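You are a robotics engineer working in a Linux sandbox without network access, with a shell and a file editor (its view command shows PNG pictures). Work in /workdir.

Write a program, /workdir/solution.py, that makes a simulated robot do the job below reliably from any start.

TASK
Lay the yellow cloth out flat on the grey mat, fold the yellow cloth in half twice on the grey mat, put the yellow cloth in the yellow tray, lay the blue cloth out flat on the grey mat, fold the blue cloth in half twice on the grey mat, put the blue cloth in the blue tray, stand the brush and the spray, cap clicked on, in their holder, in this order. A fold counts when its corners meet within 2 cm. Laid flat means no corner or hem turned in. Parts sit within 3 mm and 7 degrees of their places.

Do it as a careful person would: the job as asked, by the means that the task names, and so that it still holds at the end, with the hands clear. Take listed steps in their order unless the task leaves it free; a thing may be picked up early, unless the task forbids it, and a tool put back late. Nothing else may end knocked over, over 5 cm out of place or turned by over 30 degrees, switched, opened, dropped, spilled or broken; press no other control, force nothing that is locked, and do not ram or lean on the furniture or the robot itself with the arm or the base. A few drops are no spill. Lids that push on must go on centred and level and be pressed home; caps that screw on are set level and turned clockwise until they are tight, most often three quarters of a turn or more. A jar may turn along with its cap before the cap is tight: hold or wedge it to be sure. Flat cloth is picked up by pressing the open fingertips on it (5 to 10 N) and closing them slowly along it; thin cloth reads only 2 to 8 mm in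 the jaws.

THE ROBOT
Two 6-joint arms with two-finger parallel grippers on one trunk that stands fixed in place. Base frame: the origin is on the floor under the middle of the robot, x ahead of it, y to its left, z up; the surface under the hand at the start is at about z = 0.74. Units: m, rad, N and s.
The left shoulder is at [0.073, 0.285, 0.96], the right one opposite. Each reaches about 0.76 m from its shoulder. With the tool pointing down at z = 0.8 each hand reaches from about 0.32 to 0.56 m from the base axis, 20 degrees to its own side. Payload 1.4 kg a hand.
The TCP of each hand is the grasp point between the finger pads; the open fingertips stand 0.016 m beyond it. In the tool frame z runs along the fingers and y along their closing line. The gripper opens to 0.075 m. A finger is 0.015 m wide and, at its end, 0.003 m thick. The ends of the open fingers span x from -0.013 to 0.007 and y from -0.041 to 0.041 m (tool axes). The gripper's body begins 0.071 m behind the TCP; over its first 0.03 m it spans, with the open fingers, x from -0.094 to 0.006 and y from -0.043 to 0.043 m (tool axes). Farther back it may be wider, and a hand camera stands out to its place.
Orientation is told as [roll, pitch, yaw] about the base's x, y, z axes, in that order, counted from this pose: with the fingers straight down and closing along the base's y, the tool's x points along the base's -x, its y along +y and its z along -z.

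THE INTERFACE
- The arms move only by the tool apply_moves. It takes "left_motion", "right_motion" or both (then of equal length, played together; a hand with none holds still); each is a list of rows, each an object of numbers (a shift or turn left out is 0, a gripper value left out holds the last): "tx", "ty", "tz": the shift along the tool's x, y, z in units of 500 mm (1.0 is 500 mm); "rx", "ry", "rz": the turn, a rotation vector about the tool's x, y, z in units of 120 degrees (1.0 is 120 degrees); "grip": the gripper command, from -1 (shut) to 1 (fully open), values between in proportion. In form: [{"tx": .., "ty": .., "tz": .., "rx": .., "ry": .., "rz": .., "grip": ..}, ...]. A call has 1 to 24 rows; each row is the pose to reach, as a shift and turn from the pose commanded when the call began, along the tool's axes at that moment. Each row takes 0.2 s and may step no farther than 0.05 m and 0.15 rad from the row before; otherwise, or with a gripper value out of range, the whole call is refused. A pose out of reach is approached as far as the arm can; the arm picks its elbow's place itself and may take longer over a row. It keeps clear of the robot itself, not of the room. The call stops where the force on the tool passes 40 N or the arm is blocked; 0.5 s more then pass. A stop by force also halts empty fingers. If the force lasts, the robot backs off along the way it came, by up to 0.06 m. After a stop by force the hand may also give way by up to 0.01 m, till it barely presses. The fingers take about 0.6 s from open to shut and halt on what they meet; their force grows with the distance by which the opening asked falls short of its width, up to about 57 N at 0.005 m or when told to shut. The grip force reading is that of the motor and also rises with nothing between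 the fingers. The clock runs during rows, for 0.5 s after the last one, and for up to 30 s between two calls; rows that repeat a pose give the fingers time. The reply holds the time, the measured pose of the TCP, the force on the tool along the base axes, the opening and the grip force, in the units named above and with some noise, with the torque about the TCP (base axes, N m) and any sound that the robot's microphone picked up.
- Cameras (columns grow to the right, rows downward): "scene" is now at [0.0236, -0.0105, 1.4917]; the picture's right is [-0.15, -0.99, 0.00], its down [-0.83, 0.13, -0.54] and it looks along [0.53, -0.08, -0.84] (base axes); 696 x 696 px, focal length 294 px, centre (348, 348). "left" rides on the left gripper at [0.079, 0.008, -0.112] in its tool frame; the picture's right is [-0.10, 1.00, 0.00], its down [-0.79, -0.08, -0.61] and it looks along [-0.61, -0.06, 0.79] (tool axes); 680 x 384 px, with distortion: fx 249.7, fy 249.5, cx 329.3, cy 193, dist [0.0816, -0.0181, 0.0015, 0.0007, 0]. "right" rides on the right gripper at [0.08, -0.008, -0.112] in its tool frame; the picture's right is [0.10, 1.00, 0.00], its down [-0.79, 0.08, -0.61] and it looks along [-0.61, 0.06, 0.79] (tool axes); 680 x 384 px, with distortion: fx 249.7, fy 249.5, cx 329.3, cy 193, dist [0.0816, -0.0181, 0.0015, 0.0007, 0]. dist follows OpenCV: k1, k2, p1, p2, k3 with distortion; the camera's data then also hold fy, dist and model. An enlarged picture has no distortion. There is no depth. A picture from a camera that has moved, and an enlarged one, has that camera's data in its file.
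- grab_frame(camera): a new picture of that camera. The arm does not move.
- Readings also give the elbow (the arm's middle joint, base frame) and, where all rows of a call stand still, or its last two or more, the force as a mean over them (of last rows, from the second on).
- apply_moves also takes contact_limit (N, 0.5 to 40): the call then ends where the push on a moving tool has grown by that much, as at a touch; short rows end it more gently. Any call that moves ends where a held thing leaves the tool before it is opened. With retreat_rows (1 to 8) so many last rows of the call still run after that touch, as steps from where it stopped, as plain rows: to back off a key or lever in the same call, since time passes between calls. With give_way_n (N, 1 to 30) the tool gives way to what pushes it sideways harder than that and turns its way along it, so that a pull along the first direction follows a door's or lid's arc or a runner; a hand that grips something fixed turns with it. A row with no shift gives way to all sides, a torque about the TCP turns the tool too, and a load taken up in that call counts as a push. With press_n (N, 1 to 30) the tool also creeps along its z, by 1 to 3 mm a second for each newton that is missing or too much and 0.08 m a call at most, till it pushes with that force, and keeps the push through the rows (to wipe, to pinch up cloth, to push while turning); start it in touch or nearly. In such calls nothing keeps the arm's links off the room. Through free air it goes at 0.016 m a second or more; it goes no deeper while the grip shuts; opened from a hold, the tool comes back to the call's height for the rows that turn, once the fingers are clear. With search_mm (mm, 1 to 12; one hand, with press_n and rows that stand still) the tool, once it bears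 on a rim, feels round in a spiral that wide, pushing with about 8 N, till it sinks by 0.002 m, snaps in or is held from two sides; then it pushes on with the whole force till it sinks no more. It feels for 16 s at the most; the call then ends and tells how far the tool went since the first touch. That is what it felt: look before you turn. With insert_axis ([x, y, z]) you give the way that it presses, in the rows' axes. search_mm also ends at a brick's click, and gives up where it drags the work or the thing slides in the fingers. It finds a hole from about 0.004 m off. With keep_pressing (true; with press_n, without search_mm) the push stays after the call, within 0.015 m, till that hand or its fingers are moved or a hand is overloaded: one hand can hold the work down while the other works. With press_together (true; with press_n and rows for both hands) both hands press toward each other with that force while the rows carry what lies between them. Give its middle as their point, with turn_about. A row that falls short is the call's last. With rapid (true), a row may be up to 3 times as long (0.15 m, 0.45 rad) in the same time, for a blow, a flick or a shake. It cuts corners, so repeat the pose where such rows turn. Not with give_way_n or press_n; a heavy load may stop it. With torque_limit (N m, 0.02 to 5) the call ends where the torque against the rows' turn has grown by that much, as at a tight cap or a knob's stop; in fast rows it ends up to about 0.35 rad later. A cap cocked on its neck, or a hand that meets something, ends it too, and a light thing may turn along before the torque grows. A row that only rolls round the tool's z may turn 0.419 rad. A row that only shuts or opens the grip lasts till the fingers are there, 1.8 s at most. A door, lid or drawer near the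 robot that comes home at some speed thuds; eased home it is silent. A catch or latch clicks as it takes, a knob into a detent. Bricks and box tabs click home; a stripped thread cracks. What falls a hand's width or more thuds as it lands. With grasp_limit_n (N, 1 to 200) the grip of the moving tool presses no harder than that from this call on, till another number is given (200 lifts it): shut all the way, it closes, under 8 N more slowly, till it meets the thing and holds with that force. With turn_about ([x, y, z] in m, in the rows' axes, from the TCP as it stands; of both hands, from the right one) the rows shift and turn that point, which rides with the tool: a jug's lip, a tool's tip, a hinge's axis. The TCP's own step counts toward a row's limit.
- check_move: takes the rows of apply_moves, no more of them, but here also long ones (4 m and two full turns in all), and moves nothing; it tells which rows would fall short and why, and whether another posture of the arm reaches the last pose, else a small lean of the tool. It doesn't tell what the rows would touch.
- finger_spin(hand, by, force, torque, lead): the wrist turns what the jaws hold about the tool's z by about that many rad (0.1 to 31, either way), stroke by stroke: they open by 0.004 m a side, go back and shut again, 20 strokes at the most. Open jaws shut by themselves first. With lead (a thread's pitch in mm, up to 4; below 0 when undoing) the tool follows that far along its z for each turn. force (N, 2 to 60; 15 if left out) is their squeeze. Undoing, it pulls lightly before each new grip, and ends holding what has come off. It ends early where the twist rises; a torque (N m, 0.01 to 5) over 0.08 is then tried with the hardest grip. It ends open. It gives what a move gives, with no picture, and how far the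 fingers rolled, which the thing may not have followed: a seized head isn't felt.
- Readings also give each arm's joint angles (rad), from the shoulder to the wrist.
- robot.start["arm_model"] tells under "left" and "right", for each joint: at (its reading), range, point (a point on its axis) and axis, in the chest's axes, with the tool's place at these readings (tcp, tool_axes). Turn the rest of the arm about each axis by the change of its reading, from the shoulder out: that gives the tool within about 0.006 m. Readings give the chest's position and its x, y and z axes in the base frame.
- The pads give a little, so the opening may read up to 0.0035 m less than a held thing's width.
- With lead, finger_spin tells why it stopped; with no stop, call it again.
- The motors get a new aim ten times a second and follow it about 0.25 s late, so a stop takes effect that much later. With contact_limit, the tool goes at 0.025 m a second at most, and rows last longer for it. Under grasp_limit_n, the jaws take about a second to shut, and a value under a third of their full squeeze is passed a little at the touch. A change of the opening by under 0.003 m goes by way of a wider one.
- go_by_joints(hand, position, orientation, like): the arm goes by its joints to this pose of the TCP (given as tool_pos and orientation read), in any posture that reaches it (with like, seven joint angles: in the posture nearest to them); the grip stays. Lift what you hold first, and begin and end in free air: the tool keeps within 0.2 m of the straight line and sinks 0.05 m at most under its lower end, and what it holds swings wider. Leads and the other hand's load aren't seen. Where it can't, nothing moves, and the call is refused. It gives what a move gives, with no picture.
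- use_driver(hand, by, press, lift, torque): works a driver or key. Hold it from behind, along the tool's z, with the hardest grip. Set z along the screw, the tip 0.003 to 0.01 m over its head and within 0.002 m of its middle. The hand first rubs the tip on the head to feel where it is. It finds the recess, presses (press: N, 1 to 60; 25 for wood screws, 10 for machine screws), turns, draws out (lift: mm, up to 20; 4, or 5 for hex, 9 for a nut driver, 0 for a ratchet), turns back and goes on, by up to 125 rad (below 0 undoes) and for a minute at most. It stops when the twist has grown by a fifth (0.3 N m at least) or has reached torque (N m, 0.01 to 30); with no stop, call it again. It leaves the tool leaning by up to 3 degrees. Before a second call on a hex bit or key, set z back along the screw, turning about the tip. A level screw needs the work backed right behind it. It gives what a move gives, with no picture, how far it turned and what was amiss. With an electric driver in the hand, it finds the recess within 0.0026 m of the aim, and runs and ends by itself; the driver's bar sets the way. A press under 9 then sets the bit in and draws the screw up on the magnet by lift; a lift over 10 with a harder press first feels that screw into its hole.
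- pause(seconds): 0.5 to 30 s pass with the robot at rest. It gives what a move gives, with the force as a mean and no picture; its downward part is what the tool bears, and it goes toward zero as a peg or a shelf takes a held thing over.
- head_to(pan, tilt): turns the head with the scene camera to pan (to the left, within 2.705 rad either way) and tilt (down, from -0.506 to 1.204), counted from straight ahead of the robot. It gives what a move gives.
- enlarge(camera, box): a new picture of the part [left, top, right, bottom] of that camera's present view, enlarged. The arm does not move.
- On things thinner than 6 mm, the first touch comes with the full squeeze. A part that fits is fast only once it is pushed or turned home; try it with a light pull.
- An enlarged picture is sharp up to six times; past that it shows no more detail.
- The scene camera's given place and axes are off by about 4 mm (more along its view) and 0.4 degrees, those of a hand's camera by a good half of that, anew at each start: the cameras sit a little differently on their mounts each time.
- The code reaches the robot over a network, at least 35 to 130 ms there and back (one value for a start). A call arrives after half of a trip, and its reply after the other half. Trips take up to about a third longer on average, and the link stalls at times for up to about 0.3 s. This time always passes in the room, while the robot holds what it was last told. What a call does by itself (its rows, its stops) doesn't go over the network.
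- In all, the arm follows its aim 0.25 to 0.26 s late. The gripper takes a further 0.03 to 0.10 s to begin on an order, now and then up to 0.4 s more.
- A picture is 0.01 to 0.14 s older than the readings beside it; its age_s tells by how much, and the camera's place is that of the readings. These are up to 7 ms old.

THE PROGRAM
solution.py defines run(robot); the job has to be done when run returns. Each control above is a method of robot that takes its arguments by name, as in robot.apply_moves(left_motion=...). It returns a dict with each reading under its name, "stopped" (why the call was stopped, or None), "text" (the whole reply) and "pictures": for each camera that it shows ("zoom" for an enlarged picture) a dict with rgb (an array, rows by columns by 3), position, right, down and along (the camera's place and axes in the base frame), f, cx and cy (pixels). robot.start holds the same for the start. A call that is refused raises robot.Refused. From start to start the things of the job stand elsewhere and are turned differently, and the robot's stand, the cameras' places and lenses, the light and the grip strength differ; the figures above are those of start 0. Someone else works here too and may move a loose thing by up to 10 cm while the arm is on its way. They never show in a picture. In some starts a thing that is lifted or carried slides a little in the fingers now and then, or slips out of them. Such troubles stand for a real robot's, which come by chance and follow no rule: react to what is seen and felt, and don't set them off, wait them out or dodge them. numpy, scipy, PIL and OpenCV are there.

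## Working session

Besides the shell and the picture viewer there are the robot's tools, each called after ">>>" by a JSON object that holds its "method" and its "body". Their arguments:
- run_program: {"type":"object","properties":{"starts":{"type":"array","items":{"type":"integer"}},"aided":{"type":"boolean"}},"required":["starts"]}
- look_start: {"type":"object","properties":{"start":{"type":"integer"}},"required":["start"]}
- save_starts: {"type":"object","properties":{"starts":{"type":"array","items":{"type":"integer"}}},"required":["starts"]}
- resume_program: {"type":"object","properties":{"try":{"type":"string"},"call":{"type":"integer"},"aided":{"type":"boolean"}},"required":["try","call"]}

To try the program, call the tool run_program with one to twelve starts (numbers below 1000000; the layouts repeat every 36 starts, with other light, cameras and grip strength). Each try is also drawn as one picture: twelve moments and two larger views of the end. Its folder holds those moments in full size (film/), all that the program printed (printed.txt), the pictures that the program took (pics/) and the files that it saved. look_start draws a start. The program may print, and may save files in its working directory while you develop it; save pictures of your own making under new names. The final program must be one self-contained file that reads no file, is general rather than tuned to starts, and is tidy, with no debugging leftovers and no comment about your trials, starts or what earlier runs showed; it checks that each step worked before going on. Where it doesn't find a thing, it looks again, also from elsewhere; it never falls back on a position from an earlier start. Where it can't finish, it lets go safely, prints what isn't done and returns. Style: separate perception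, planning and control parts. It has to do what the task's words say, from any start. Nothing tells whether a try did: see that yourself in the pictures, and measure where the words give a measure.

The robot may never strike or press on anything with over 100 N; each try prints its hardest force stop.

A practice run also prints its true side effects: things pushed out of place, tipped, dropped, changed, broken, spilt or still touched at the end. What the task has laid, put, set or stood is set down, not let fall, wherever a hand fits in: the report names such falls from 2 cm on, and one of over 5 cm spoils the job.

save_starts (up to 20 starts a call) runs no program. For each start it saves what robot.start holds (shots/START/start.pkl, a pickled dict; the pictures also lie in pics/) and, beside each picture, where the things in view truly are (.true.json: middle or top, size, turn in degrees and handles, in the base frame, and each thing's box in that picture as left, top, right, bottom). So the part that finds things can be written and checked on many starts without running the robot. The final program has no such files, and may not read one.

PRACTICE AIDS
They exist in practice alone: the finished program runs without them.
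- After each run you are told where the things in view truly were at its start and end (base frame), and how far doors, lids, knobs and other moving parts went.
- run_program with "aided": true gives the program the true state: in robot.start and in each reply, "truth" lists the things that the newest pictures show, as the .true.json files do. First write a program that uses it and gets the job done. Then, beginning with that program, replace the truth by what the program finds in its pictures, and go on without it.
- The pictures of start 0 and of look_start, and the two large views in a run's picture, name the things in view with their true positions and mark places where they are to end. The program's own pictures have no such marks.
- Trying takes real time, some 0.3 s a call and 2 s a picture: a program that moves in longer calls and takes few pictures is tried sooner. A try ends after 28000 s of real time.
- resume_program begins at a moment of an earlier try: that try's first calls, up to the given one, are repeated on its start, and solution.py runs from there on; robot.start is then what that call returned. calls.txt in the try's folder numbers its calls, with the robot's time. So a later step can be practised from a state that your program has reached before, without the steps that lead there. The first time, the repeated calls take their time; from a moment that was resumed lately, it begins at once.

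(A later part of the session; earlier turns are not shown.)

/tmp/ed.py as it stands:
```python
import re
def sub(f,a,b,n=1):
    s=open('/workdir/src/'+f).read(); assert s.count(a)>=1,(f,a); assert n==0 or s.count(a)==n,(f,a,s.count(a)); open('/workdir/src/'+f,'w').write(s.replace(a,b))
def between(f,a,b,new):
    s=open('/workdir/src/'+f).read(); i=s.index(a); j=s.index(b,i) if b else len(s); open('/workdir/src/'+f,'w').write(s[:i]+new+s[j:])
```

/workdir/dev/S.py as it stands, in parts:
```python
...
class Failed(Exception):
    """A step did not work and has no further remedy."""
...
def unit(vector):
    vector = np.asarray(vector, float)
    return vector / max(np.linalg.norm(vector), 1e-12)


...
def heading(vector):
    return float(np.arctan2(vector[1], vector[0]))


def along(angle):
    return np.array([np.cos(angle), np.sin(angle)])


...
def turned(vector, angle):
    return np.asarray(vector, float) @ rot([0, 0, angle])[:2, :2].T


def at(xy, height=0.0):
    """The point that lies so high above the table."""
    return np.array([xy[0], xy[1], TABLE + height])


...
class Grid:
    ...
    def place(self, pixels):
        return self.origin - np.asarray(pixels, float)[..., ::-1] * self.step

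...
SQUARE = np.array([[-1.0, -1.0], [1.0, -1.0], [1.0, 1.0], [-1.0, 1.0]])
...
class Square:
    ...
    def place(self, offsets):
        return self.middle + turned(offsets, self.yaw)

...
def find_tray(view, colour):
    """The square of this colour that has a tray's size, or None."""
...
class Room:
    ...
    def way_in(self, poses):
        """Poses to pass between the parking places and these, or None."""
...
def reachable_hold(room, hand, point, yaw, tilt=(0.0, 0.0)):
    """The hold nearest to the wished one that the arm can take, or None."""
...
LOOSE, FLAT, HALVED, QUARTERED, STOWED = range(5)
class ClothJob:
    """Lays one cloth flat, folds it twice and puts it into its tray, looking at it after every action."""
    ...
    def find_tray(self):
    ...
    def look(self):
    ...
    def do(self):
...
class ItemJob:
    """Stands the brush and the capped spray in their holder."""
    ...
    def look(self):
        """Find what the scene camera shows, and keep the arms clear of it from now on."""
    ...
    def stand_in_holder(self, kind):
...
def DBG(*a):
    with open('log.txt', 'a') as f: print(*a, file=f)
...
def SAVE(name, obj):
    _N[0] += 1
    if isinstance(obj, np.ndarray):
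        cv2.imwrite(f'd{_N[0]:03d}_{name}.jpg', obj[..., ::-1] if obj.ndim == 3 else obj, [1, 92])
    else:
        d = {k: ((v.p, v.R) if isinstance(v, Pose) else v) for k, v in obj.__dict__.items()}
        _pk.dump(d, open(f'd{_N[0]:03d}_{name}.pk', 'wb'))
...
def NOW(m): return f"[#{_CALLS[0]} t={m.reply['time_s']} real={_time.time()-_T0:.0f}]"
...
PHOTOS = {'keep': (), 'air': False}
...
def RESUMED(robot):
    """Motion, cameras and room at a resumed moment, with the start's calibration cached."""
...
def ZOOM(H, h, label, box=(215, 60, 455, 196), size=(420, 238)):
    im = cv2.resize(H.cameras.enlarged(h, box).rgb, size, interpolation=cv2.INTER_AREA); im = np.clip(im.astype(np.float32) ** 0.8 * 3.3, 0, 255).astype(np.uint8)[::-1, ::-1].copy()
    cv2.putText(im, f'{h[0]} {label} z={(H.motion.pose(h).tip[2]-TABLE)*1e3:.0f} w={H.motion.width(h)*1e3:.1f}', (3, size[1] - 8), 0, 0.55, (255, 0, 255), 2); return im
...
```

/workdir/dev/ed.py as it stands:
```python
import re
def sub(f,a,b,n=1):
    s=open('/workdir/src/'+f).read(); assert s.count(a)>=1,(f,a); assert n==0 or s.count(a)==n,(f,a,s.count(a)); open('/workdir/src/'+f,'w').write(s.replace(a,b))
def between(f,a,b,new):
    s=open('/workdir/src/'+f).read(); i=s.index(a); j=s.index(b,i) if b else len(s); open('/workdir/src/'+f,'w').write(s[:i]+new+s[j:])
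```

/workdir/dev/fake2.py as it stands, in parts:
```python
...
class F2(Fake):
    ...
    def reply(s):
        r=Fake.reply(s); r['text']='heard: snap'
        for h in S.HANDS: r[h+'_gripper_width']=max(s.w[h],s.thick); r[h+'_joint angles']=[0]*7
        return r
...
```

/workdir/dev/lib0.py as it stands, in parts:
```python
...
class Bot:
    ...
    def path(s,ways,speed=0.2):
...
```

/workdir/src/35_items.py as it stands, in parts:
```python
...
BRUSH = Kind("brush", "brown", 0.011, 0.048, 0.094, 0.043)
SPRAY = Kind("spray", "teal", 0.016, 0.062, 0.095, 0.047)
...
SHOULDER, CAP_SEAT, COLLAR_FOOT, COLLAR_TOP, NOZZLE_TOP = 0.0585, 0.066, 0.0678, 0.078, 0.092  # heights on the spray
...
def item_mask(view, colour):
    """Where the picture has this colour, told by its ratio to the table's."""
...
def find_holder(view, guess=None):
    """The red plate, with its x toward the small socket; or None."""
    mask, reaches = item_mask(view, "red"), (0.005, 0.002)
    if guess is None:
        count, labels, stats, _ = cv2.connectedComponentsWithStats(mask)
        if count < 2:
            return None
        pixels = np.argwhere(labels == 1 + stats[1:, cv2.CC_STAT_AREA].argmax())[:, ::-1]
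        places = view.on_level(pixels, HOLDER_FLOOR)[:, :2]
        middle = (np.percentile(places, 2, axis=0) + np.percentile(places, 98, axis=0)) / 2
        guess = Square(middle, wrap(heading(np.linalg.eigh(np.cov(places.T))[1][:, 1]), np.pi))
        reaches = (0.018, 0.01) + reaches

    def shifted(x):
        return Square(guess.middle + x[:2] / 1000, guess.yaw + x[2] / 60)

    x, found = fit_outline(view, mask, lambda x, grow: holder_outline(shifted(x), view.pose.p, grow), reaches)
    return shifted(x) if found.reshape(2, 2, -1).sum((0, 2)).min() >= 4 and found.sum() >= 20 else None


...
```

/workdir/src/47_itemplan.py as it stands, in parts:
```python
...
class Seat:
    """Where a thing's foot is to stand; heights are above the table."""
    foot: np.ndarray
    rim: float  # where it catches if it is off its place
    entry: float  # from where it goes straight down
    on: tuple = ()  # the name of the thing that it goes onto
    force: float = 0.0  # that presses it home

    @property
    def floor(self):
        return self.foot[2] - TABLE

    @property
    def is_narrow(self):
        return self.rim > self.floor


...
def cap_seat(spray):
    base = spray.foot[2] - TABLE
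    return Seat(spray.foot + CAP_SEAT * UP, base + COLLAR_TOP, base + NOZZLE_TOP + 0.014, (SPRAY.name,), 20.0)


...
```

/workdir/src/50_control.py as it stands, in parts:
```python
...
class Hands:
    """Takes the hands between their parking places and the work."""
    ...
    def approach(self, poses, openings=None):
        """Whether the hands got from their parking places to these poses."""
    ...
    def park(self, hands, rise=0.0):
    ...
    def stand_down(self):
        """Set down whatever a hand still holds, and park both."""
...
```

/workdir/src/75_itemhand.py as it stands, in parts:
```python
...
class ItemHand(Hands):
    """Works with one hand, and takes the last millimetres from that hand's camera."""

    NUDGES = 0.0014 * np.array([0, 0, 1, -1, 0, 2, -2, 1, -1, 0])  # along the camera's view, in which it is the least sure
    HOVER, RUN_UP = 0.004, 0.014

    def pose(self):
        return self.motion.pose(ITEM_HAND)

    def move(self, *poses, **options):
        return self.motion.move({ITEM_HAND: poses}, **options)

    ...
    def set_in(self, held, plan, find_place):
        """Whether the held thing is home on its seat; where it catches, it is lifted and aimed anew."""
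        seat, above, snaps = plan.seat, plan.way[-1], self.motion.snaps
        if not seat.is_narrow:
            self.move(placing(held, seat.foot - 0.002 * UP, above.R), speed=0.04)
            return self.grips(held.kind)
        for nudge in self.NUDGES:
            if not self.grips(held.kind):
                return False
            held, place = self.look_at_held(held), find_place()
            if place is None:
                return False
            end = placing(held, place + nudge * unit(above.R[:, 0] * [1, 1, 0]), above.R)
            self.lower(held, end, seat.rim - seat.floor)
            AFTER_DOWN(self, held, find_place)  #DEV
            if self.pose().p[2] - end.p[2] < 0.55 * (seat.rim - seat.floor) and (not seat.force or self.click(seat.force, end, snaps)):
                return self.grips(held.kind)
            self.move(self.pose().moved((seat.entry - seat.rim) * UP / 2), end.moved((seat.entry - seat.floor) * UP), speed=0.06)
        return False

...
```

```bash
cd /workdir && python3 - <<'EOF'
import sys; sys.path.insert(0,'dev')
from ed import *
sub('35_items.py', 'mask, reaches = item_mask(view, "red"), (0.005, 0.002)', 'mask, reaches = item_mask(view, "red"), (0.01, 0.005, 0.002)')
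sub('35_items.py', 'reaches = (0.018, 0.01) + reaches', 'reaches = (0.018,) + reaches')
sub('47_itemplan.py', '''    on: tuple = ()  #''', '''    play: float = 0.0025  # by how much it may be off and still go home
    on: tuple = ()  #''')
sub('47_itemplan.py', "base + NOZZLE_TOP + 0.014, (SPRAY.name,), 20.0)", "base + NOZZLE_TOP + 0.014, 0.0014, (SPRAY.name,), 20.0)")
sub('75_itemhand.py', "NUDGES = 0.0014 * np.array([0, 0, 1, -1, 0, 2, -2, 1, -1, 0])  #", "NUDGES = (0, 0, 1, -1, 2, -2, 0, 3, -3)  #")
sub('75_itemhand.py', "place + nudge * unit(", "place + nudge * seat.play * unit(")
EOF
cat > dev/e27.py <<'EOF'
LIMIT = 700
ORDER = {27: 'items yellow blue', 18: 'items blue yellow', 11: 'items blue yellow', 28: 'items yellow blue', 31: 'items blue yellow', 5: 'blue yellow items', 35: 'blue yellow items', 13: 'blue yellow items'}
def CORNER(job, p, inward, label):
    H = job.hands; h = 'right' if job.side < 0 or label == 'open' else 'left'
    for hh, turn in itertools.product((h, 'left' if h == 'right' else 'right'), (0, -0.5, 0.5, -1.0, 1.0)):
        yaw = heading(inward) + turn
        hold = reachable_hold(job.room, hh, at(p + 0.02 * inward, 0.075), yaw, 0.35 * along(yaw))
        if hold and job.room.way_in({hh: hold.pose()}) is not None and H.approach({hh: hold.pose()}, {hh: 0.075}):
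            SAVE('corner', ZOOM(H, hh, label, (130, 0, 550, 237), (760, 430))); H.park([hh]); break
def DEV_HOOK(job):
    t = job.hands.motion.reply['time_s']
    if t > LIMIT - 60 * (job.state == LOOSE): raise Failed('time')
def run(robot):
    try:
        no = int(_os.getcwd().split('start')[-1].split('_')[0]); order = ORDER.get(no % 36, 'yellow blue items')
        m, c, room = RESUMED(robot); DBG(order); PHOTOS['after'] = True
        jobs = {cc: ClothJob(m, c, room, cc, s) for cc, s in (('yellow', 1), ('blue', -1))}
        for j in jobs.values(): j.find_tray()
        items = ItemJob(m, c, room); items.ATTEMPTS = 4
        for what in order.split():
            try:
                if m.reply['time_s'] > LIMIT - 130: break
                if what == 'items':
                    for step in (lambda: items.stand_in_holder(BRUSH), items.put_cap_on, lambda: items.stand_in_holder(SPRAY)):
                        try: step(); DBG('STEP OK', NOW(m))
                        except Failed as e: DBG('FAILED', e)
                else:
                    j = jobs[what]; items.look(); j.do(); DBG('DONE', what, NOW(m))
                    way = unit(max((turned(cc, j.tray.yaw) for cc in SQUARE), key=lambda w: w @ (j.tray.middle - room.mat.place([-0.1, 0]))))
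                    CORNER(j, j.tray.middle - 0.075 * way, way, 'stowed')
            except Failed as e: DBG('FAILED', e)
            except Exception:
                import traceback; DBG(traceback.format_exc()); Hands(m, c, room).stand_down()
    except Exception:
        import traceback; DBG(traceback.format_exc())
EOF
python3 build.py dev/e27.py; cat dev/fake2.py | head -60
```

```text
"""Dry run of the control code with a perfect fake robot."""
import sys,os; sys.path.insert(0,'/workdir/dev'); sys.argv=sys.argv[:1]
from fake import *
import S as _unused
import importlib; S=sys.modules['sol']
os.chdir('/tmp'); open('log.txt','w').close()
class F2(Fake):
    Refused=RuntimeError; thick=0.0015
    def reply(s):
        r=Fake.reply(s); r['text']='heard: snap'
        for h in S.HANDS: r[h+'_gripper_width']=max(s.w[h],s.thick); r[h+'_joint angles']=[0]*7
        return r
r=F2(); m=S.Motion(r); c=S.Cameras(m); mat=S.Square(np.array([0.433,0.01]),0.0); room=S.Room(m.arms,mat)
V=S.LOAD('/workdir/runs/022_start0/d001_items.pk'); c.scene=lambda *a,**k: V; c.close_up=lambda *a: V; c.whole=lambda *a: V
j=S.ItemJob(m,c,room); j.look(); print(j.bodies.keys(),j.holder)
for k in (S.BRUSH,S.CAP,S.SPRAY):
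    r.thick=2*k.radius; b=j.bodies[k]
    print(k.name,j.bring(b,S.cap_seat(j.bodies[S.SPRAY]) if k is S.CAP else S.socket_seat(j.holder,k),j.collar_seen if k is S.CAP else lambda: j.socket_seen(k)),r.t)
r.thick=0.032; j.make_room(j.bodies[S.SPRAY]); j.hand.stand_down(); r.thick=0.0015
for f in ('/workdir/runs/022_start18/d041_items.pk',):
    import glob; V=S.LOAD(sorted(glob.glob('/workdir/runs/022_start18/d*_items.pk'))[-1]); j.holder=None; j.look(); print(j.bodies)
V=S.LOAD('/workdir/runs/022_start0/d001_items.pk'); j.holder=None; j.look()
from t_feas import synth,rect
cj=S.ClothJob(m,c,room,'yellow',1); cj.hands.undisturbed=lambda: True; cj.hands.has_all_layers=lambda *a: True; cj.tray=S.Square(mat.place([0.14,0.272]),0.0); room.trays['yellow']=cj.tray
cj.cloth,cj.quad=synth(rect(mat.middle,0.02,0.25,0.25)); cj.halve(); print('halved',r.t,cj.spine)
cj.cloth,cj.quad=synth(rect(mat.middle,S.heading(cj.spine),0.125,0.25)); cj.quarter(); print('quartered',r.t,cj.crease)
cj.cloth,cj.quad=synth(rect(mat.middle+[-0.04,0.05],S.heading(cj.crease),0.125,0.125)); cj.stow(); print('stowed',r.t,cj.last)
cj.cloth,cj.quad=synth(rect(mat.middle,0.02,0.25,0.25)); print(cj.mend_corner(0),cj.mend_corner(0),cj.stretch(),cj.hang(-9),r.t)
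```

```bash
cd /workdir && python3 dev/fake2.py 2>&1 | tail -15
```

```text
                                                                                          ~~~~^^^^^^^^^^^^^^^^
  File "/workdir/solution.py", line 3031, in ARCH
    v = H.cameras.enlarged(h, (170, 20, 510, 212)); SAVE('arch', v); SAVE('arch', v.rgb[::-1, ::-1].copy()); DBG(' arch', STATE(H.motion, HANDS))
  File "/workdir/solution.py", line 2008, in enlarged
    return self._take(camera, "enlarge", box=[int(round(v)) for v in box])
           ~~~~~~~~~~^^^^^^^^^^^^^^^^^^^^^^^^^^^^^^^^^^^^^^^^^^^^^^^^^^^^^
  File "/workdir/solution.py", line 1995, in _take
    reply = self.motion.call(name, camera=camera, **arguments)
  File "/workdir/solution.py", line 2946, in _logged
    t0 = self.reply['time_s']; r = _call(self, name, **k); _CALLS[0] += 1
                                   ~~~~~^^^^^^^^^^^^^^^^^
  File "/workdir/solution.py", line 1822, in call
    reply = getattr(self.robot, name)(**arguments)
            ~~~~~~~^^^^^^^^^^^^^^^^^^
AttributeError: 'F2' object has no attribute 'enlarge'
```

```bash
cd /workdir && sed -i 's/^from t_feas import synth,rect/S.ARCH=lambda *a: None\nfrom t_feas import synth,rect/' dev/fake2.py && python3 dev/fake2.py 2>&1 | tail -15; cp -r src src_bak8
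```

```text
dict_keys([Kind(name='brush', colour='brown', radius=0.011, coloured=0.048, height=0.094, grip_height=0.043), Kind(name='spray', colour='teal', radius=0.016, coloured=0.062, height=0.095, grip_height=0.047), Kind(name='cap', colour='black', radius=0.0114, coloured=0.028, height=0.028, grip_height=0.022)]) Square(middle=array([ 0.4549, -0.429 ]), yaw=np.float64(-0.00821985666069615))
brush True 18.800000000000004
cap True 39.1
spray True 58.30000000000002
{Kind(name='brush', colour='brown', radius=0.011, coloured=0.048, height=0.094, grip_height=0.043): Body(kind=Kind(name='brush', colour='brown', radius=0.011, coloured=0.048, height=0.094, grip_height=0.043), foot=array([ 0.476 , -0.3821,  0.743 ]), axis=array([0., 0., 1.])), Kind(name='spray', colour='teal', radius=0.016, coloured=0.062, height=0.095, grip_height=0.047): Body(kind=Kind(name='spray', colour='teal', radius=0.016, coloured=0.062, height=0.095, grip_height=0.047), foot=array([ 0.4275, -0.3817,  0.743 ]), axis=array([0., 0., 1.])), Kind(name='cap', colour='black', radius=0.0114, coloured=0.028, height=0.028, grip_height=0.022): Body(kind=Kind(name='cap', colour='black', radius=0.0114, coloured=0.028, height=0.028, grip_height=0.022), foot=array([ 0.4275, -0.3817,  0.809 ]), axis=array([0., 0., 1.]))}
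halved 101.70000000000005 [0.5   0.866]
quartered 135.00000000000006 [ 1. -0.]
stowed 153.50000000000003 stowed
True False False True 193.3999999999999
```

>>> {"method": "run_program", "body": {"starts": [63,54,47,64,67,41,71,49,36,44,59,48], "aided": true}}

```text
start 63: the program ran to its end; ended at 665 s after 461 calls; force stops 0; side effects: none; picture: runs/054_start63/film.png
truly, at the start (base frame, m): yellow cloth middle [0.452, 0.345, 0.757]; grey mat top [0.533, 0.11, 0.74], turned -90.0 degrees; yellow tray top [0.673, 0.382, 0.744], turned -90.0 degrees; blue cloth middle [0.448, -0.173, 0.752]; blue tray top [0.673, -0.162, 0.744], turned -90.0 degrees; screen spray middle [0.525, -0.374, 0.786], turned 171.0 degrees; dust brush middle [0.43, -0.332, 0.787], turned 100.0 degrees; spray cap middle [0.386, -0.426, 0.754], turned 109.0 degrees; parcel box right front ear middle [0.397, -0.601, 0.741], turned to -0.0 degrees (shut 90.0, open 0.0); parcel box right side middle [0.397, -0.693, 0.741], turned to 0.0 degrees (shut 90.0, open 0.0); parcel box inner wall middle [0.518, -0.548, 0.741], turned to -0.0 degrees (shut 90.0, open 0.0); parcel box wall top middle [0.518, -0.575, 0.741], turned to -0.0 degrees (shut 90.0, open 0.0); parcel box front wall middle [0.518, -0.603, 0.741], turned to -0.0 degrees (shut 90.0, open 0.0); mended phone middle [0.568, -0.465, 0.748], turned -174.0 degrees; parcel box right back ear middle [0.398, -0.784, 0.741], turned to 0.0 degrees (shut 90.0, open 0.0); parcel box middle [0.518, -0.693, 0.741], turned -180.0 degrees
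truly, at the end (base frame, m): yellow cloth middle [0.504, 0.143, 0.747]; grey mat top [0.533, 0.11, 0.74], turned -90.0 degrees; yellow tray top [0.673, 0.382, 0.744], turned -90.0 degrees; blue cloth middle [0.449, -0.176, 0.752]; blue tray top [0.673, -0.162, 0.744], turned -90.0 degrees; screen spray middle [0.528, -0.33, 0.79], turned 159.0 degrees; dust brush middle [0.576, -0.33, 0.791], turned 102.0 degrees; spray cap middle [0.411, -0.368, 0.754], turned 106.0 degrees
truly, parts that move: parcel box right front ear turns from 90 (shut) to 0 (open) degrees: -0 at the start, -0 to -0 on the way, -0 at the end; parcel box right side turns from 90 (shut) to 0 (open) degrees: 0 at the start, 0 to 0 on the way, 0 at the end; parcel box inner wall turns from 90 (shut) to 0 (open) degrees: -0 at the start, -0 to -0 on the way, -0 at the end; parcel box wall top turns from 90 (shut) to 0 (open) degrees: -0 at the start, -0 to -0 on the way, -0 at the end; parcel box front wall turns from 90 (shut) to 0 (open) degrees: -0 at the start, -0 to -0 on the way, -0 at the end; parcel box right back ear turns from 90 (shut) to 0 (open) degrees: 0 at the start, 0 to 0 on the way, 0 at the end; parcel box left front ear turns from 90 (shut) to 0 (open) degrees: -0 at the start, -0 to -0 on the way, -0 at the end; parcel box left side turns from 90 (shut) to 0 (open) degrees: 0 at the start, 0 to 0 on the way, 0 at the end

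start 54: the program ran to its end; ended at 647 s after 420 calls; force stops 1, the hardest at 40 N; side effects: none; picture: runs/054_start54/film.png
truly, at the start (base frame, m): yellow cloth middle [0.354, 0.324, 0.754]; grey mat top [0.433, 0.06, 0.74], turned -90.0 degrees; yellow tray top [0.573, 0.332, 0.744], turned -90.0 degrees; blue cloth middle [0.4, -0.241, 0.752]; blue tray top [0.573, -0.212, 0.744], turned -90.0 degrees; screen spray middle [0.338, -0.423, 0.786], turned -16.0 degrees; dust brush middle [0.292, -0.349, 0.787], turned 158.0 degrees; spray cap middle [0.269, -0.402, 0.754], turned 160.0 degrees; blue tray middle [0.573, -0.212, 0.75], turned -90.0 degrees; mended phone middle [0.468, -0.515, 0.748], turned -174.0 degrees
truly, at the end (base frame, m): yellow cloth middle [0.354, 0.324, 0.754]; grey mat top [0.433, 0.06, 0.74], turned -90.0 degrees; yellow tray top [0.573, 0.332, 0.744], turned -90.0 degrees; blue cloth middle [0.44, 0.058, 0.742]; blue tray top [0.566, -0.213, 0.744], turned -91.0 degrees; screen spray middle [0.429, -0.381, 0.79], turned -5.0 degrees; dust brush middle [0.476, -0.381, 0.791], turned 160.0 degrees; spray cap middle [0.429, -0.381, 0.827], turned 156.0 degrees
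truly, parts that move: parcel box inner wall turns from 90 (shut) to 0 (open) degrees: -0 at the start, -0 to -0 on the way, -0 at the end; parcel box wall top turns from 90 (shut) to 0 (open) degrees: -0 at the start, -0 to -0 on the way, -0 at the end; parcel box right front ear turns from 90 (shut) to 0 (open) degrees: -0 at the start, -0 to -0 on the way, -0 at the end; parcel box front wall turns from 90 (shut) to 0 (open) degrees: -0 at the start, -0 to -0 on the way, -0 at the end; parcel box left front ear turns from 90 (shut) to 0 (open) degrees: -0 at the start, -0 to -0 on the way, -0 at the end; parcel box right side turns from 90 (shut) to 0 (open) degrees: 0 at the start, 0 to 0 on the way, 0 at the end; parcel box left side turns from 90 (shut) to 0 (open) degrees: 0 at the start, 0 to 0 on the way, 0 at the end

start 47: the program ran to its end; ended at 668 s after 444 calls; force stops 1, the hardest at 40 N; side effects: none; picture: runs/054_start47/film.png
truly, at the start (base frame, m): yellow cloth middle [0.358, 0.431, 0.753]; grey mat top [0.433, 0.11, 0.74], turned -90.0 degrees; yellow tray top [0.573, 0.382, 0.744], turned -90.0 degrees; blue cloth middle [0.344, -0.177, 0.753]; blue tray top [0.573, -0.162, 0.744], turned -90.0 degrees; screen spray middle [0.352, -0.371, 0.786], turned 140.0 degrees; dust brush middle [0.293, -0.205, 0.787], turned 115.0 degrees; spray cap middle [0.338, -0.309, 0.754], turned -1.0 degrees; blue tray middle [0.573, -0.162, 0.75], turned -90.0 degrees; mended phone middle [0.468, -0.465, 0.748], turned -174.0 degrees; yellow tray middle [0.573, 0.382, 0.75], turned -90.0 degrees
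truly, at the end (base frame, m): yellow cloth middle [0.358, 0.431, 0.753]; grey mat top [0.433, 0.11, 0.74], turned -90.0 degrees; yellow tray top [0.573, 0.382, 0.744], turned -90.0 degrees; blue cloth middle [0.417, 0.116, 0.749]; blue tray top [0.573, -0.162, 0.744], turned -90.0 degrees; screen spray middle [0.429, -0.33, 0.79], turned 150.0 degrees; dust brush middle [0.477, -0.331, 0.791], turned 124.0 degrees; spray cap middle [0.429, -0.33, 0.827], turned 13.0 degrees; mended phone middle [0.468, -0.465, 0.748], turned -174.0 degrees
truly, parts that move: parcel box inner wall turns from 90 (shut) to 0 (open) degrees: -0 at the start, -0 to -0 on the way, -0 at the end; parcel box wall top turns from 90 (shut) to 0 (open) degrees: -0 at the start, -0 to -0 on the way, -0 at the end; parcel box right front ear turns from 90 (shut) to 0 (open) degrees: -0 at the start, -0 to -0 on the way, -0 at the end; parcel box front wall turns from 90 (shut) to 0 (open) degrees: -0 at the start, -0 to -0 on the way, -0 at the end; parcel box left front ear turns from 90 (shut) to 0 (open) degrees: -0 at the start, -0 to -0 on the way, -0 at the end; parcel box left side turns from 90 (shut) to 0 (open) degrees: 0 at the start, 0 to 0 on the way, 0 at the end; parcel box right side turns from 90 (shut) to 0 (open) degrees: 0 at the start, 0 to 0 on the way, 0 at the end

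start 64: the program ran to its end; ended at 658 s after 447 calls; force stops 0; side effects: none; picture: runs/054_start64/film.png
truly, at the start (base frame, m): yellow cloth middle [0.342, 0.416, 0.755]; grey mat top [0.433, 0.11, 0.74], turned -90.0 degrees; yellow tray top [0.573, 0.382, 0.744], turned -90.0 degrees; blue cloth middle [0.37, -0.199, 0.756]; blue tray top [0.573, -0.162, 0.744], turned -90.0 degrees; screen spray middle [0.311, -0.298, 0.786], turned -110.0 degrees; dust brush middle [0.296, -0.386, 0.787], turned 180.0 degrees; spray cap middle [0.317, -0.214, 0.754], turned 37.0 degrees; parcel box right front ear middle [0.297, -0.601, 0.741], turned to -0.0 degrees (shut 90.0, open 0.0); parcel box inner wall middle [0.418, -0.548, 0.741], turned to -0.0 degrees (shut 90.0, open 0.0); parcel box wall top middle [0.418, -0.575, 0.741], turned to -0.0 degrees (shut 90.0, open 0.0); mended phone middle [0.468, -0.465, 0.748], turned -174.0 degrees; parcel box front wall middle [0.418, -0.603, 0.741], turned to -0.0 degrees (shut 90.0, open 0.0); parcel box right side middle [0.297, -0.693, 0.741], turned to 0.0 degrees (shut 90.0, open 0.0); parcel box middle [0.418, -0.693, 0.741], turned -180.0 degrees; parcel box left front ear middle [0.539, -0.601, 0.741], turned to -0.0 degrees (shut 90.0, open 0.0)
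truly, at the end (base frame, m): yellow cloth middle [0.338, 0.109, 0.75]; grey mat top [0.433, 0.11, 0.74], turned -90.0 degrees; yellow tray top [0.573, 0.382, 0.744], turned -90.0 degrees; blue cloth middle [0.37, -0.198, 0.754]; blue tray top [0.573, -0.162, 0.744], turned -90.0 degrees; screen spray middle [0.429, -0.329, 0.79], turned -101.0 degrees; dust brush middle [0.478, -0.329, 0.791], turned -147.0 degrees; spray cap middle [0.429, -0.329, 0.827], turned 29.0 degrees; mended phone middle [0.468, -0.465, 0.748], turned -174.0 degrees
truly, parts that move: parcel box right front ear turns from 90 (shut) to 0 (open) degrees: -0 at the start, -0 to -0 on the way, -0 at the end; parcel box inner wall turns from 90 (shut) to 0 (open) degrees: -0 at the start, -0 to -0 on the way, -0 at the end; parcel box wall top turns from 90 (shut) to 0 (open) degrees: -0 at the start, -0 to -0 on the way, -0 at the end; parcel box front wall turns from 90 (shut) to 0 (open) degrees: -0 at the start, -0 to -0 on the way, -0 at the end; parcel box right side turns from 90 (shut) to 0 (open) degrees: 0 at the start, 0 to 0 on the way, 0 at the end; parcel box left front ear turns from 90 (shut) to 0 (open) degrees: -0 at the start, -0 to -0 on the way, -0 at the end; parcel box left side turns from 90 (shut) to 0 (open) degrees: 0 at the start, 0 to 0 on the way, 0 at the end

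start 67: the program ran to its end; ended at 650 s after 436 calls; force stops 0; side effects: none; picture: runs/054_start67/film.png
truly, at the start (base frame, m): yellow cloth middle [0.403, 0.427, 0.752]; grey mat top [0.483, 0.16, 0.74], turned -90.0 degrees; yellow tray top [0.623, 0.432, 0.744], turned -90.0 degrees; blue cloth middle [0.409, -0.154, 0.756]; blue tray top [0.623, -0.112, 0.744], turned -90.0 degrees; screen spray middle [0.39, -0.304, 0.786], turned 123.0 degrees; dust brush middle [0.332, -0.339, 0.787], turned -149.0 degrees; spray cap middle [0.379, -0.418, 0.754], turned -40.0 degrees; blue tray middle [0.623, -0.112, 0.75], turned -90.0 degrees; mended phone middle [0.518, -0.415, 0.748], turned -174.0 degrees; yellow tray middle [0.623, 0.432, 0.75], turned -90.0 degrees; parcel box inner wall middle [0.468, -0.498, 0.741], turned to -0.0 degrees (shut 90.0, open 0.0)
truly, at the end (base frame, m): yellow cloth middle [0.403, 0.427, 0.752]; grey mat top [0.483, 0.16, 0.74], turned -90.0 degrees; yellow tray top [0.623, 0.432, 0.744], turned -90.0 degrees; blue cloth middle [0.518, 0.152, 0.754]; blue tray top [0.623, -0.114, 0.744], turned -89.0 degrees; screen spray middle [0.479, -0.28, 0.79], turned 127.0 degrees; dust brush middle [0.527, -0.28, 0.791], turned -155.0 degrees; spray cap middle [0.479, -0.28, 0.827], turned -34.0 degrees; mended phone middle [0.518, -0.415, 0.748], turned -174.0 degrees
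truly, parts that move: parcel box inner wall turns from 90 (shut) to 0 (open) degrees: -0 at the start, -0 to -0 on the way, -0 at the end; parcel box right front ear turns from 90 (shut) to 0 (open) degrees: -0 at the start, -0 to -0 on the way, -0 at the end; parcel box wall top turns from 90 (shut) to 0 (open) degrees: -0 at the start, -0 to -0 on the way, -0 at the end; parcel box front wall turns from 90 (shut) to 0 (open) degrees: -0 at the start, -0 to -0 on the way, -0 at the end; parcel box right side turns from 90 (shut) to 0 (open) degrees: 0 at the start, 0 to 0 on the way, 0 at the end; parcel box left front ear turns from 90 (shut) to 0 (open) degrees: -0 at the start, -0 to -0 on the way, -0 at the end; parcel box left side turns from 90 (shut) to 0 (open) degrees: 0 at the start, 0 to 0 on the way, 0 at the end

start 41: the program ran to its end; ended at 642 s after 372 calls; force stops 0; side effects: cl blue tray was pushed out of place; picture: runs/054_start41/film.png
truly, at the start (base frame, m): yellow cloth middle [0.307, 0.305, 0.754]; grey mat top [0.383, 0.01, 0.74], turned -90.0 degrees; yellow tray top [0.523, 0.282, 0.744], turned -90.0 degrees; blue cloth middle [0.35, -0.291, 0.752]; blue tray top [0.523, -0.262, 0.744], turned -90.0 degrees; screen spray middle [0.231, -0.522, 0.786], turned 78.0 degrees; dust brush middle [0.297, -0.468, 0.787], turned 169.0 degrees; spray cap middle [0.254, -0.343, 0.754], turned -115.0 degrees; blue tray middle [0.523, -0.262, 0.75], turned -90.0 degrees; mended phone middle [0.418, -0.565, 0.748], turned -174.0 degrees; parcel box inner wall middle [0.368, -0.648, 0.741], turned to -0.0 degrees (shut 90.0, open 0.0); parcel box wall top middle [0.368, -0.675, 0.741], turned to -0.0 degrees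 (shut 90.0, open 0.0); parcel box front wall middle [0.368, -0.703, 0.741], turned to -0.0 degrees (shut 90.0, open 0.0); yellow tray middle [0.523, 0.282, 0.75], turned -90.0 degrees; parcel box left front ear middle [0.489, -0.701, 0.741], turned to -0.0 degrees (shut 90.0, open 0.0)
truly, at the end (base frame, m): yellow cloth middle [0.308, 0.306, 0.754]; grey mat top [0.383, 0.01, 0.74], turned -90.0 degrees; yellow tray top [0.523, 0.282, 0.744], turned -90.0 degrees; blue cloth middle [0.421, -0.03, 0.753]; blue tray top [0.562, -0.122, 0.744], turned 165.0 degrees; screen spray middle [0.231, -0.522, 0.786], turned 78.0 degrees; dust brush middle [0.297, -0.468, 0.787], turned 169.0 degrees; spray cap middle [0.254, -0.343, 0.754], turned -115.0 degrees; yellow tray middle [0.523, 0.282, 0.75], turned -90.0 degrees
truly, parts that move: parcel box inner wall turns from 90 (shut) to 0 (open) degrees: -0 at the start, -0 to -0 on the way, -0 at the end; parcel box wall top turns from 90 (shut) to 0 (open) degrees: -0 at the start, -0 to -0 on the way, -0 at the end; parcel box front wall turns from 90 (shut) to 0 (open) degrees: -0 at the start, -0 to -0 on the way, -0 at the end; parcel box left front ear turns from 90 (shut) to 0 (open) degrees: -0 at the start, -0 to -0 on the way, -0 at the end; parcel box right front ear turns from 90 (shut) to 0 (open) degrees: -0 at the start, -0 to -0 on the way, -0 at the end

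start 71: the program ran to its end; ended at 655 s after 414 calls; force stops 0; side effects: none; picture: runs/054_start71/film.png
truly, at the start (base frame, m): yellow cloth middle [0.366, 0.385, 0.753]; grey mat top [0.433, 0.11, 0.74], turned -90.0 degrees; yellow tray top [0.573, 0.382, 0.744], turned -90.0 degrees; blue cloth middle [0.369, -0.186, 0.754]; blue tray top [0.573, -0.162, 0.744], turned -90.0 degrees; screen spray middle [0.336, -0.431, 0.786], turned -112.0 degrees; dust brush middle [0.26, -0.215, 0.787], turned 71.0 degrees; spray cap middle [0.258, -0.374, 0.754], turned 170.0 degrees; parcel box right front ear middle [0.297, -0.601, 0.741], turned to -0.0 degrees (shut 90.0, open 0.0); parcel box inner wall middle [0.418, -0.548, 0.741], turned to -0.0 degrees (shut 90.0, open 0.0); parcel box wall top middle [0.418, -0.575, 0.741], turned to -0.0 degrees (shut 90.0, open 0.0); parcel box front wall middle [0.418, -0.603, 0.741], turned to -0.0 degrees (shut 90.0, open 0.0); mended phone middle [0.468, -0.465, 0.748], turned -174.0 degrees; parcel box right side middle [0.297, -0.693, 0.741], turned to 0.0 degrees (shut 90.0, open 0.0); parcel box middle [0.418, -0.693, 0.741], turned -180.0 degrees; parcel box right back ear middle [0.298, -0.784, 0.741], turned to 0.0 degrees (shut 90.0, open 0.0)
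truly, at the end (base frame, m): yellow cloth middle [0.366, 0.385, 0.753]; grey mat top [0.433, 0.11, 0.74], turned -90.0 degrees; yellow tray top [0.573, 0.382, 0.744], turned -90.0 degrees; blue cloth middle [0.481, 0.054, 0.751]; blue tray top [0.573, -0.162, 0.744], turned -90.0 degrees; screen spray middle [0.336, -0.431, 0.786], turned -112.0 degrees; dust brush middle [0.26, -0.215, 0.787], turned 71.0 degrees; spray cap middle [0.258, -0.374, 0.754], turned 170.0 degrees; mended phone middle [0.468, -0.465, 0.748], turned -174.0 degrees
truly, parts that move: parcel box right front ear turns from 90 (shut) to 0 (open) degrees: -0 at the start, -0 to -0 on the way, -0 at the end; parcel box inner wall turns from 90 (shut) to 0 (open) degrees: -0 at the start, -0 to -0 on the way, -0 at the end; parcel box wall top turns from 90 (shut) to 0 (open) degrees: -0 at the start, -0 to -0 on the way, -0 at the end; parcel box front wall turns from 90 (shut) to 0 (open) degrees: -0 at the start, -0 to -0 on the way, -0 at the end; parcel box right side turns from 90 (shut) to 0 (open) degrees: 0 at the start, 0 to 0 on the way, 0 at the end; parcel box right back ear turns from 90 (shut) to 0 (open) degrees: 0 at the start, 0 to 0 on the way, 0 at the end; parcel box left front ear turns from 90 (shut) to 0 (open) degrees: -0 at the start, -0 to -0 on the way, -0 at the end

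start 49: the program ran to its end; ended at 652 s after 387 calls; force stops 0; side effects: none; picture: runs/054_start49/film.png
truly, at the start (base frame, m): yellow cloth middle [0.448, 0.404, 0.755]; grey mat top [0.533, 0.11, 0.74], turned -90.0 degrees; yellow tray top [0.673, 0.382, 0.744], turned -90.0 degrees; blue cloth middle [0.5, -0.191, 0.752]; blue tray top [0.673, -0.162, 0.744], turned -90.0 degrees; screen spray middle [0.402, -0.389, 0.786], turned 169.0 degrees; dust brush middle [0.43, -0.274, 0.787], turned -73.0 degrees; spray cap middle [0.403, -0.223, 0.754], turned 161.0 degrees; parcel box right front ear middle [0.397, -0.601, 0.741], turned to -0.0 degrees (shut 90.0, open 0.0); parcel box inner wall middle [0.518, -0.548, 0.741], turned to -0.0 degrees (shut 90.0, open 0.0); parcel box right side middle [0.397, -0.693, 0.741], turned to 0.0 degrees (shut 90.0, open 0.0); parcel box wall top middle [0.518, -0.575, 0.741], turned to -0.0 degrees (shut 90.0, open 0.0); parcel box front wall middle [0.518, -0.603, 0.741], turned to -0.0 degrees (shut 90.0, open 0.0); mended phone middle [0.568, -0.465, 0.748], turned -174.0 degrees; parcel box middle [0.518, -0.693, 0.741], turned -180.0 degrees
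truly, at the end (base frame, m): yellow cloth middle [0.448, 0.404, 0.755]; grey mat top [0.533, 0.11, 0.74], turned -90.0 degrees; yellow tray top [0.673, 0.382, 0.744], turned -90.0 degrees; blue cloth middle [0.516, 0.091, 0.743]; blue tray top [0.664, -0.163, 0.744], turned -91.0 degrees; screen spray middle [0.402, -0.389, 0.786], turned 169.0 degrees; dust brush middle [0.43, -0.274, 0.787], turned -73.0 degrees; spray cap middle [0.403, -0.223, 0.754], turned 161.0 degrees
truly, parts that move: parcel box right front ear turns from 90 (shut) to 0 (open) degrees: -0 at the start, -0 to -0 on the way, -0 at the end; parcel box inner wall turns from 90 (shut) to 0 (open) degrees: -0 at the start, -0 to -0 on the way, -0 at the end; parcel box right side turns from 90 (shut) to 0 (open) degrees: 0 at the start, 0 to 0 on the way, 0 at the end; parcel box wall top turns from 90 (shut) to 0 (open) degrees: -0 at the start, -0 to -0 on the way, -0 at the end; parcel box front wall turns from 90 (shut) to 0 (open) degrees: -0 at the start, -0 to -0 on the way, -0 at the end

start 36: the program ran to its end; ended at 659 s after 429 calls; force stops 1, the hardest at 40 N; side effects: none; picture: runs/054_start36/film.png
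truly, at the start (base frame, m): yellow cloth middle [0.34, 0.263, 0.753]; grey mat top [0.433, 0.01, 0.74], turned -90.0 degrees; yellow tray top [0.573, 0.282, 0.744], turned -90.0 degrees; blue cloth middle [0.4, -0.291, 0.752]; blue tray top [0.573, -0.262, 0.744], turned -90.0 degrees; screen spray middle [0.371, -0.538, 0.786], turned -27.0 degrees; dust brush middle [0.495, -0.501, 0.787], turned 123.0 degrees; spray cap middle [0.325, -0.314, 0.754], turned 64.0 degrees; blue tray middle [0.573, -0.262, 0.75], turned -90.0 degrees; mended phone middle [0.468, -0.565, 0.748], turned -174.0 degrees
truly, at the end (base frame, m): yellow cloth middle [0.482, 0.017, 0.746]; grey mat top [0.433, 0.01, 0.74], turned -90.0 degrees; yellow tray top [0.573, 0.282, 0.744], turned -90.0 degrees; blue cloth middle [0.4, -0.291, 0.752]; blue tray top [0.573, -0.262, 0.744], turned -90.0 degrees; screen spray middle [0.371, -0.538, 0.786], turned -27.0 degrees; dust brush middle [0.495, -0.501, 0.787], turned 123.0 degrees; spray cap middle [0.325, -0.314, 0.754], turned 64.0 degrees

start 44: the program ran to its end; ended at 651 s after 397 calls; force stops 0; side effects: none; picture: runs/054_start44/film.png
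truly, at the start (base frame, m): yellow cloth middle [0.4, 0.392, 0.754]; grey mat top [0.483, 0.06, 0.74], turned -90.0 degrees; yellow tray top [0.623, 0.332, 0.744], turned -90.0 degrees; blue cloth middle [0.393, -0.271, 0.754]; blue tray top [0.623, -0.212, 0.744], turned -90.0 degrees; screen spray middle [0.39, -0.442, 0.786], turned 59.0 degrees; dust brush middle [0.315, -0.332, 0.787], turned 90.0 degrees; spray cap middle [0.297, -0.378, 0.754], turned 39.0 degrees; parcel box right front ear middle [0.347, -0.651, 0.741], turned to -0.0 degrees (shut 90.0, open 0.0); parcel box inner wall middle [0.468, -0.598, 0.741], turned to -0.0 degrees (shut 90.0, open 0.0); parcel box wall top middle [0.468, -0.625, 0.741], turned to -0.0 degrees (shut 90.0, open 0.0); mended phone middle [0.518, -0.515, 0.748], turned -174.0 degrees; parcel box right side middle [0.347, -0.743, 0.741], turned to 0.0 degrees (shut 90.0, open 0.0); parcel box front wall middle [0.468, -0.653, 0.741], turned to -0.0 degrees (shut 90.0, open 0.0); yellow tray middle [0.623, 0.332, 0.75], turned -90.0 degrees; parcel box middle [0.468, -0.743, 0.741], turned -180.0 degrees
truly, at the end (base frame, m): yellow cloth middle [0.429, 0.055, 0.741]; grey mat top [0.483, 0.06, 0.74], turned -90.0 degrees; yellow tray top [0.623, 0.332, 0.744], turned -90.0 degrees; blue cloth middle [0.393, -0.271, 0.754]; blue tray top [0.623, -0.214, 0.744], turned -89.0 degrees; screen spray middle [0.39, -0.442, 0.786], turned 59.0 degrees; dust brush middle [0.315, -0.332, 0.787], turned 90.0 degrees; spray cap middle [0.297, -0.378, 0.754], turned 39.0 degrees
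truly, parts that move: parcel box right front ear turns from 90 (shut) to 0 (open) degrees: -0 at the start, -0 to -0 on the way, -0 at the end; parcel box inner wall turns from 90 (shut) to 0 (open) degrees: -0 at the start, -0 to -0 on the way, -0 at the end; parcel box wall top turns from 90 (shut) to 0 (open) degrees: -0 at the start, -0 to -0 on the way, -0 at the end; parcel box right side turns from 90 (shut) to 0 (open) degrees: 0 at the start, 0 to 0 on the way, 0 at the end; parcel box front wall turns from 90 (shut) to 0 (open) degrees: -0 at the start, -0 to -0 on the way, -0 at the end

start 59: the program ran to its end; ended at 647 s after 388 calls; force stops 0; side effects: none; picture: runs/054_start59/film.png
truly, at the start (base frame, m): yellow cloth middle [0.463, 0.255, 0.753]; grey mat top [0.533, 0.01, 0.74], turned -90.0 degrees; yellow tray top [0.673, 0.282, 0.744], turned -90.0 degrees; blue cloth middle [0.457, -0.269, 0.754]; blue tray top [0.673, -0.262, 0.744], turned -90.0 degrees; screen spray middle [0.423, -0.392, 0.786], turned -87.0 degrees; dust brush middle [0.468, -0.47, 0.787], turned -86.0 degrees; spray cap middle [0.385, -0.496, 0.754], turned -22.0 degrees; parcel box right front ear middle [0.397, -0.701, 0.741], turned to -0.0 degrees (shut 90.0, open 0.0); parcel box inner wall middle [0.518, -0.648, 0.741], turned to -0.0 degrees (shut 90.0, open 0.0); parcel box right side middle [0.397, -0.793, 0.741], turned to 0.0 degrees (shut 90.0, open 0.0); parcel box wall top middle [0.518, -0.675, 0.741], turned to -0.0 degrees (shut 90.0, open 0.0); mended phone middle [0.568, -0.565, 0.748], turned -174.0 degrees; parcel box front wall middle [0.518, -0.703, 0.741], turned to -0.0 degrees (shut 90.0, open 0.0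)
truly, at the end (base frame, m): yellow cloth middle [0.536, 0.001, 0.753]; grey mat top [0.533, 0.01, 0.74], turned -90.0 degrees; yellow tray top [0.673, 0.282, 0.744], turned -90.0 degrees; blue cloth middle [0.457, -0.269, 0.754]; blue tray top [0.673, -0.262, 0.744], turned -90.0 degrees; screen spray middle [0.423, -0.392, 0.786], turned -87.0 degrees; dust brush middle [0.468, -0.47, 0.787], turned -86.0 degrees; spray cap middle [0.385, -0.496, 0.754], turned -22.0 degrees
truly, parts that move: parcel box right front ear turns from 90 (shut) to 0 (open) degrees: -0 at the start, -0 to -0 on the way, -0 at the end; parcel box inner wall turns from 90 (shut) to 0 (open) degrees: -0 at the start, -0 to -0 on the way, -0 at the end; parcel box right side turns from 90 (shut) to 0 (open) degrees: 0 at the start, 0 to 0 on the way, 0 at the end; parcel box wall top turns from 90 (shut) to 0 (open) degrees: -0 at the start, -0 to -0 on the way, -0 at the end; parcel box front wall turns from 90 (shut) to 0 (open) degrees: -0 at the start, -0 to -0 on the way, -0 at the end

start 48: the program ran to its end; ended at 652 s after 396 calls; force stops 0; side effects: none; picture: runs/054_start48/film.png
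truly, at the start (base frame, m): yellow cloth middle [0.353, 0.289, 0.754]; grey mat top [0.433, 0.06, 0.74], turned -90.0 degrees; yellow tray top [0.573, 0.332, 0.744], turned -90.0 degrees; blue cloth middle [0.369, -0.241, 0.755]; blue tray top [0.573, -0.212, 0.744], turned -90.0 degrees; screen spray middle [0.317, -0.435, 0.786], turned 21.0 degrees; dust brush middle [0.304, -0.31, 0.787], turned 169.0 degrees; spray cap middle [0.384, -0.343, 0.754], turned -131.0 degrees; blue tray middle [0.573, -0.212, 0.75], turned -90.0 degrees
truly, at the end (base frame, m): yellow cloth middle [0.438, 0.053, 0.752]; grey mat top [0.433, 0.06, 0.74], turned -90.0 degrees; yellow tray top [0.573, 0.332, 0.744], turned -90.0 degrees; blue cloth middle [0.369, -0.241, 0.755]; blue tray top [0.573, -0.212, 0.744], turned -90.0 degrees; screen spray middle [0.317, -0.435, 0.786], turned 21.0 degrees; dust brush middle [0.304, -0.31, 0.787], turned 169.0 degrees; spray cap middle [0.384, -0.343, 0.754], turned -131.0 degrees
truly, parts that move: parcel box inner wall turns from 90 (shut) to 0 (open) degrees: -0 at the start, -0 to -0 on the way, -0 at the end
```

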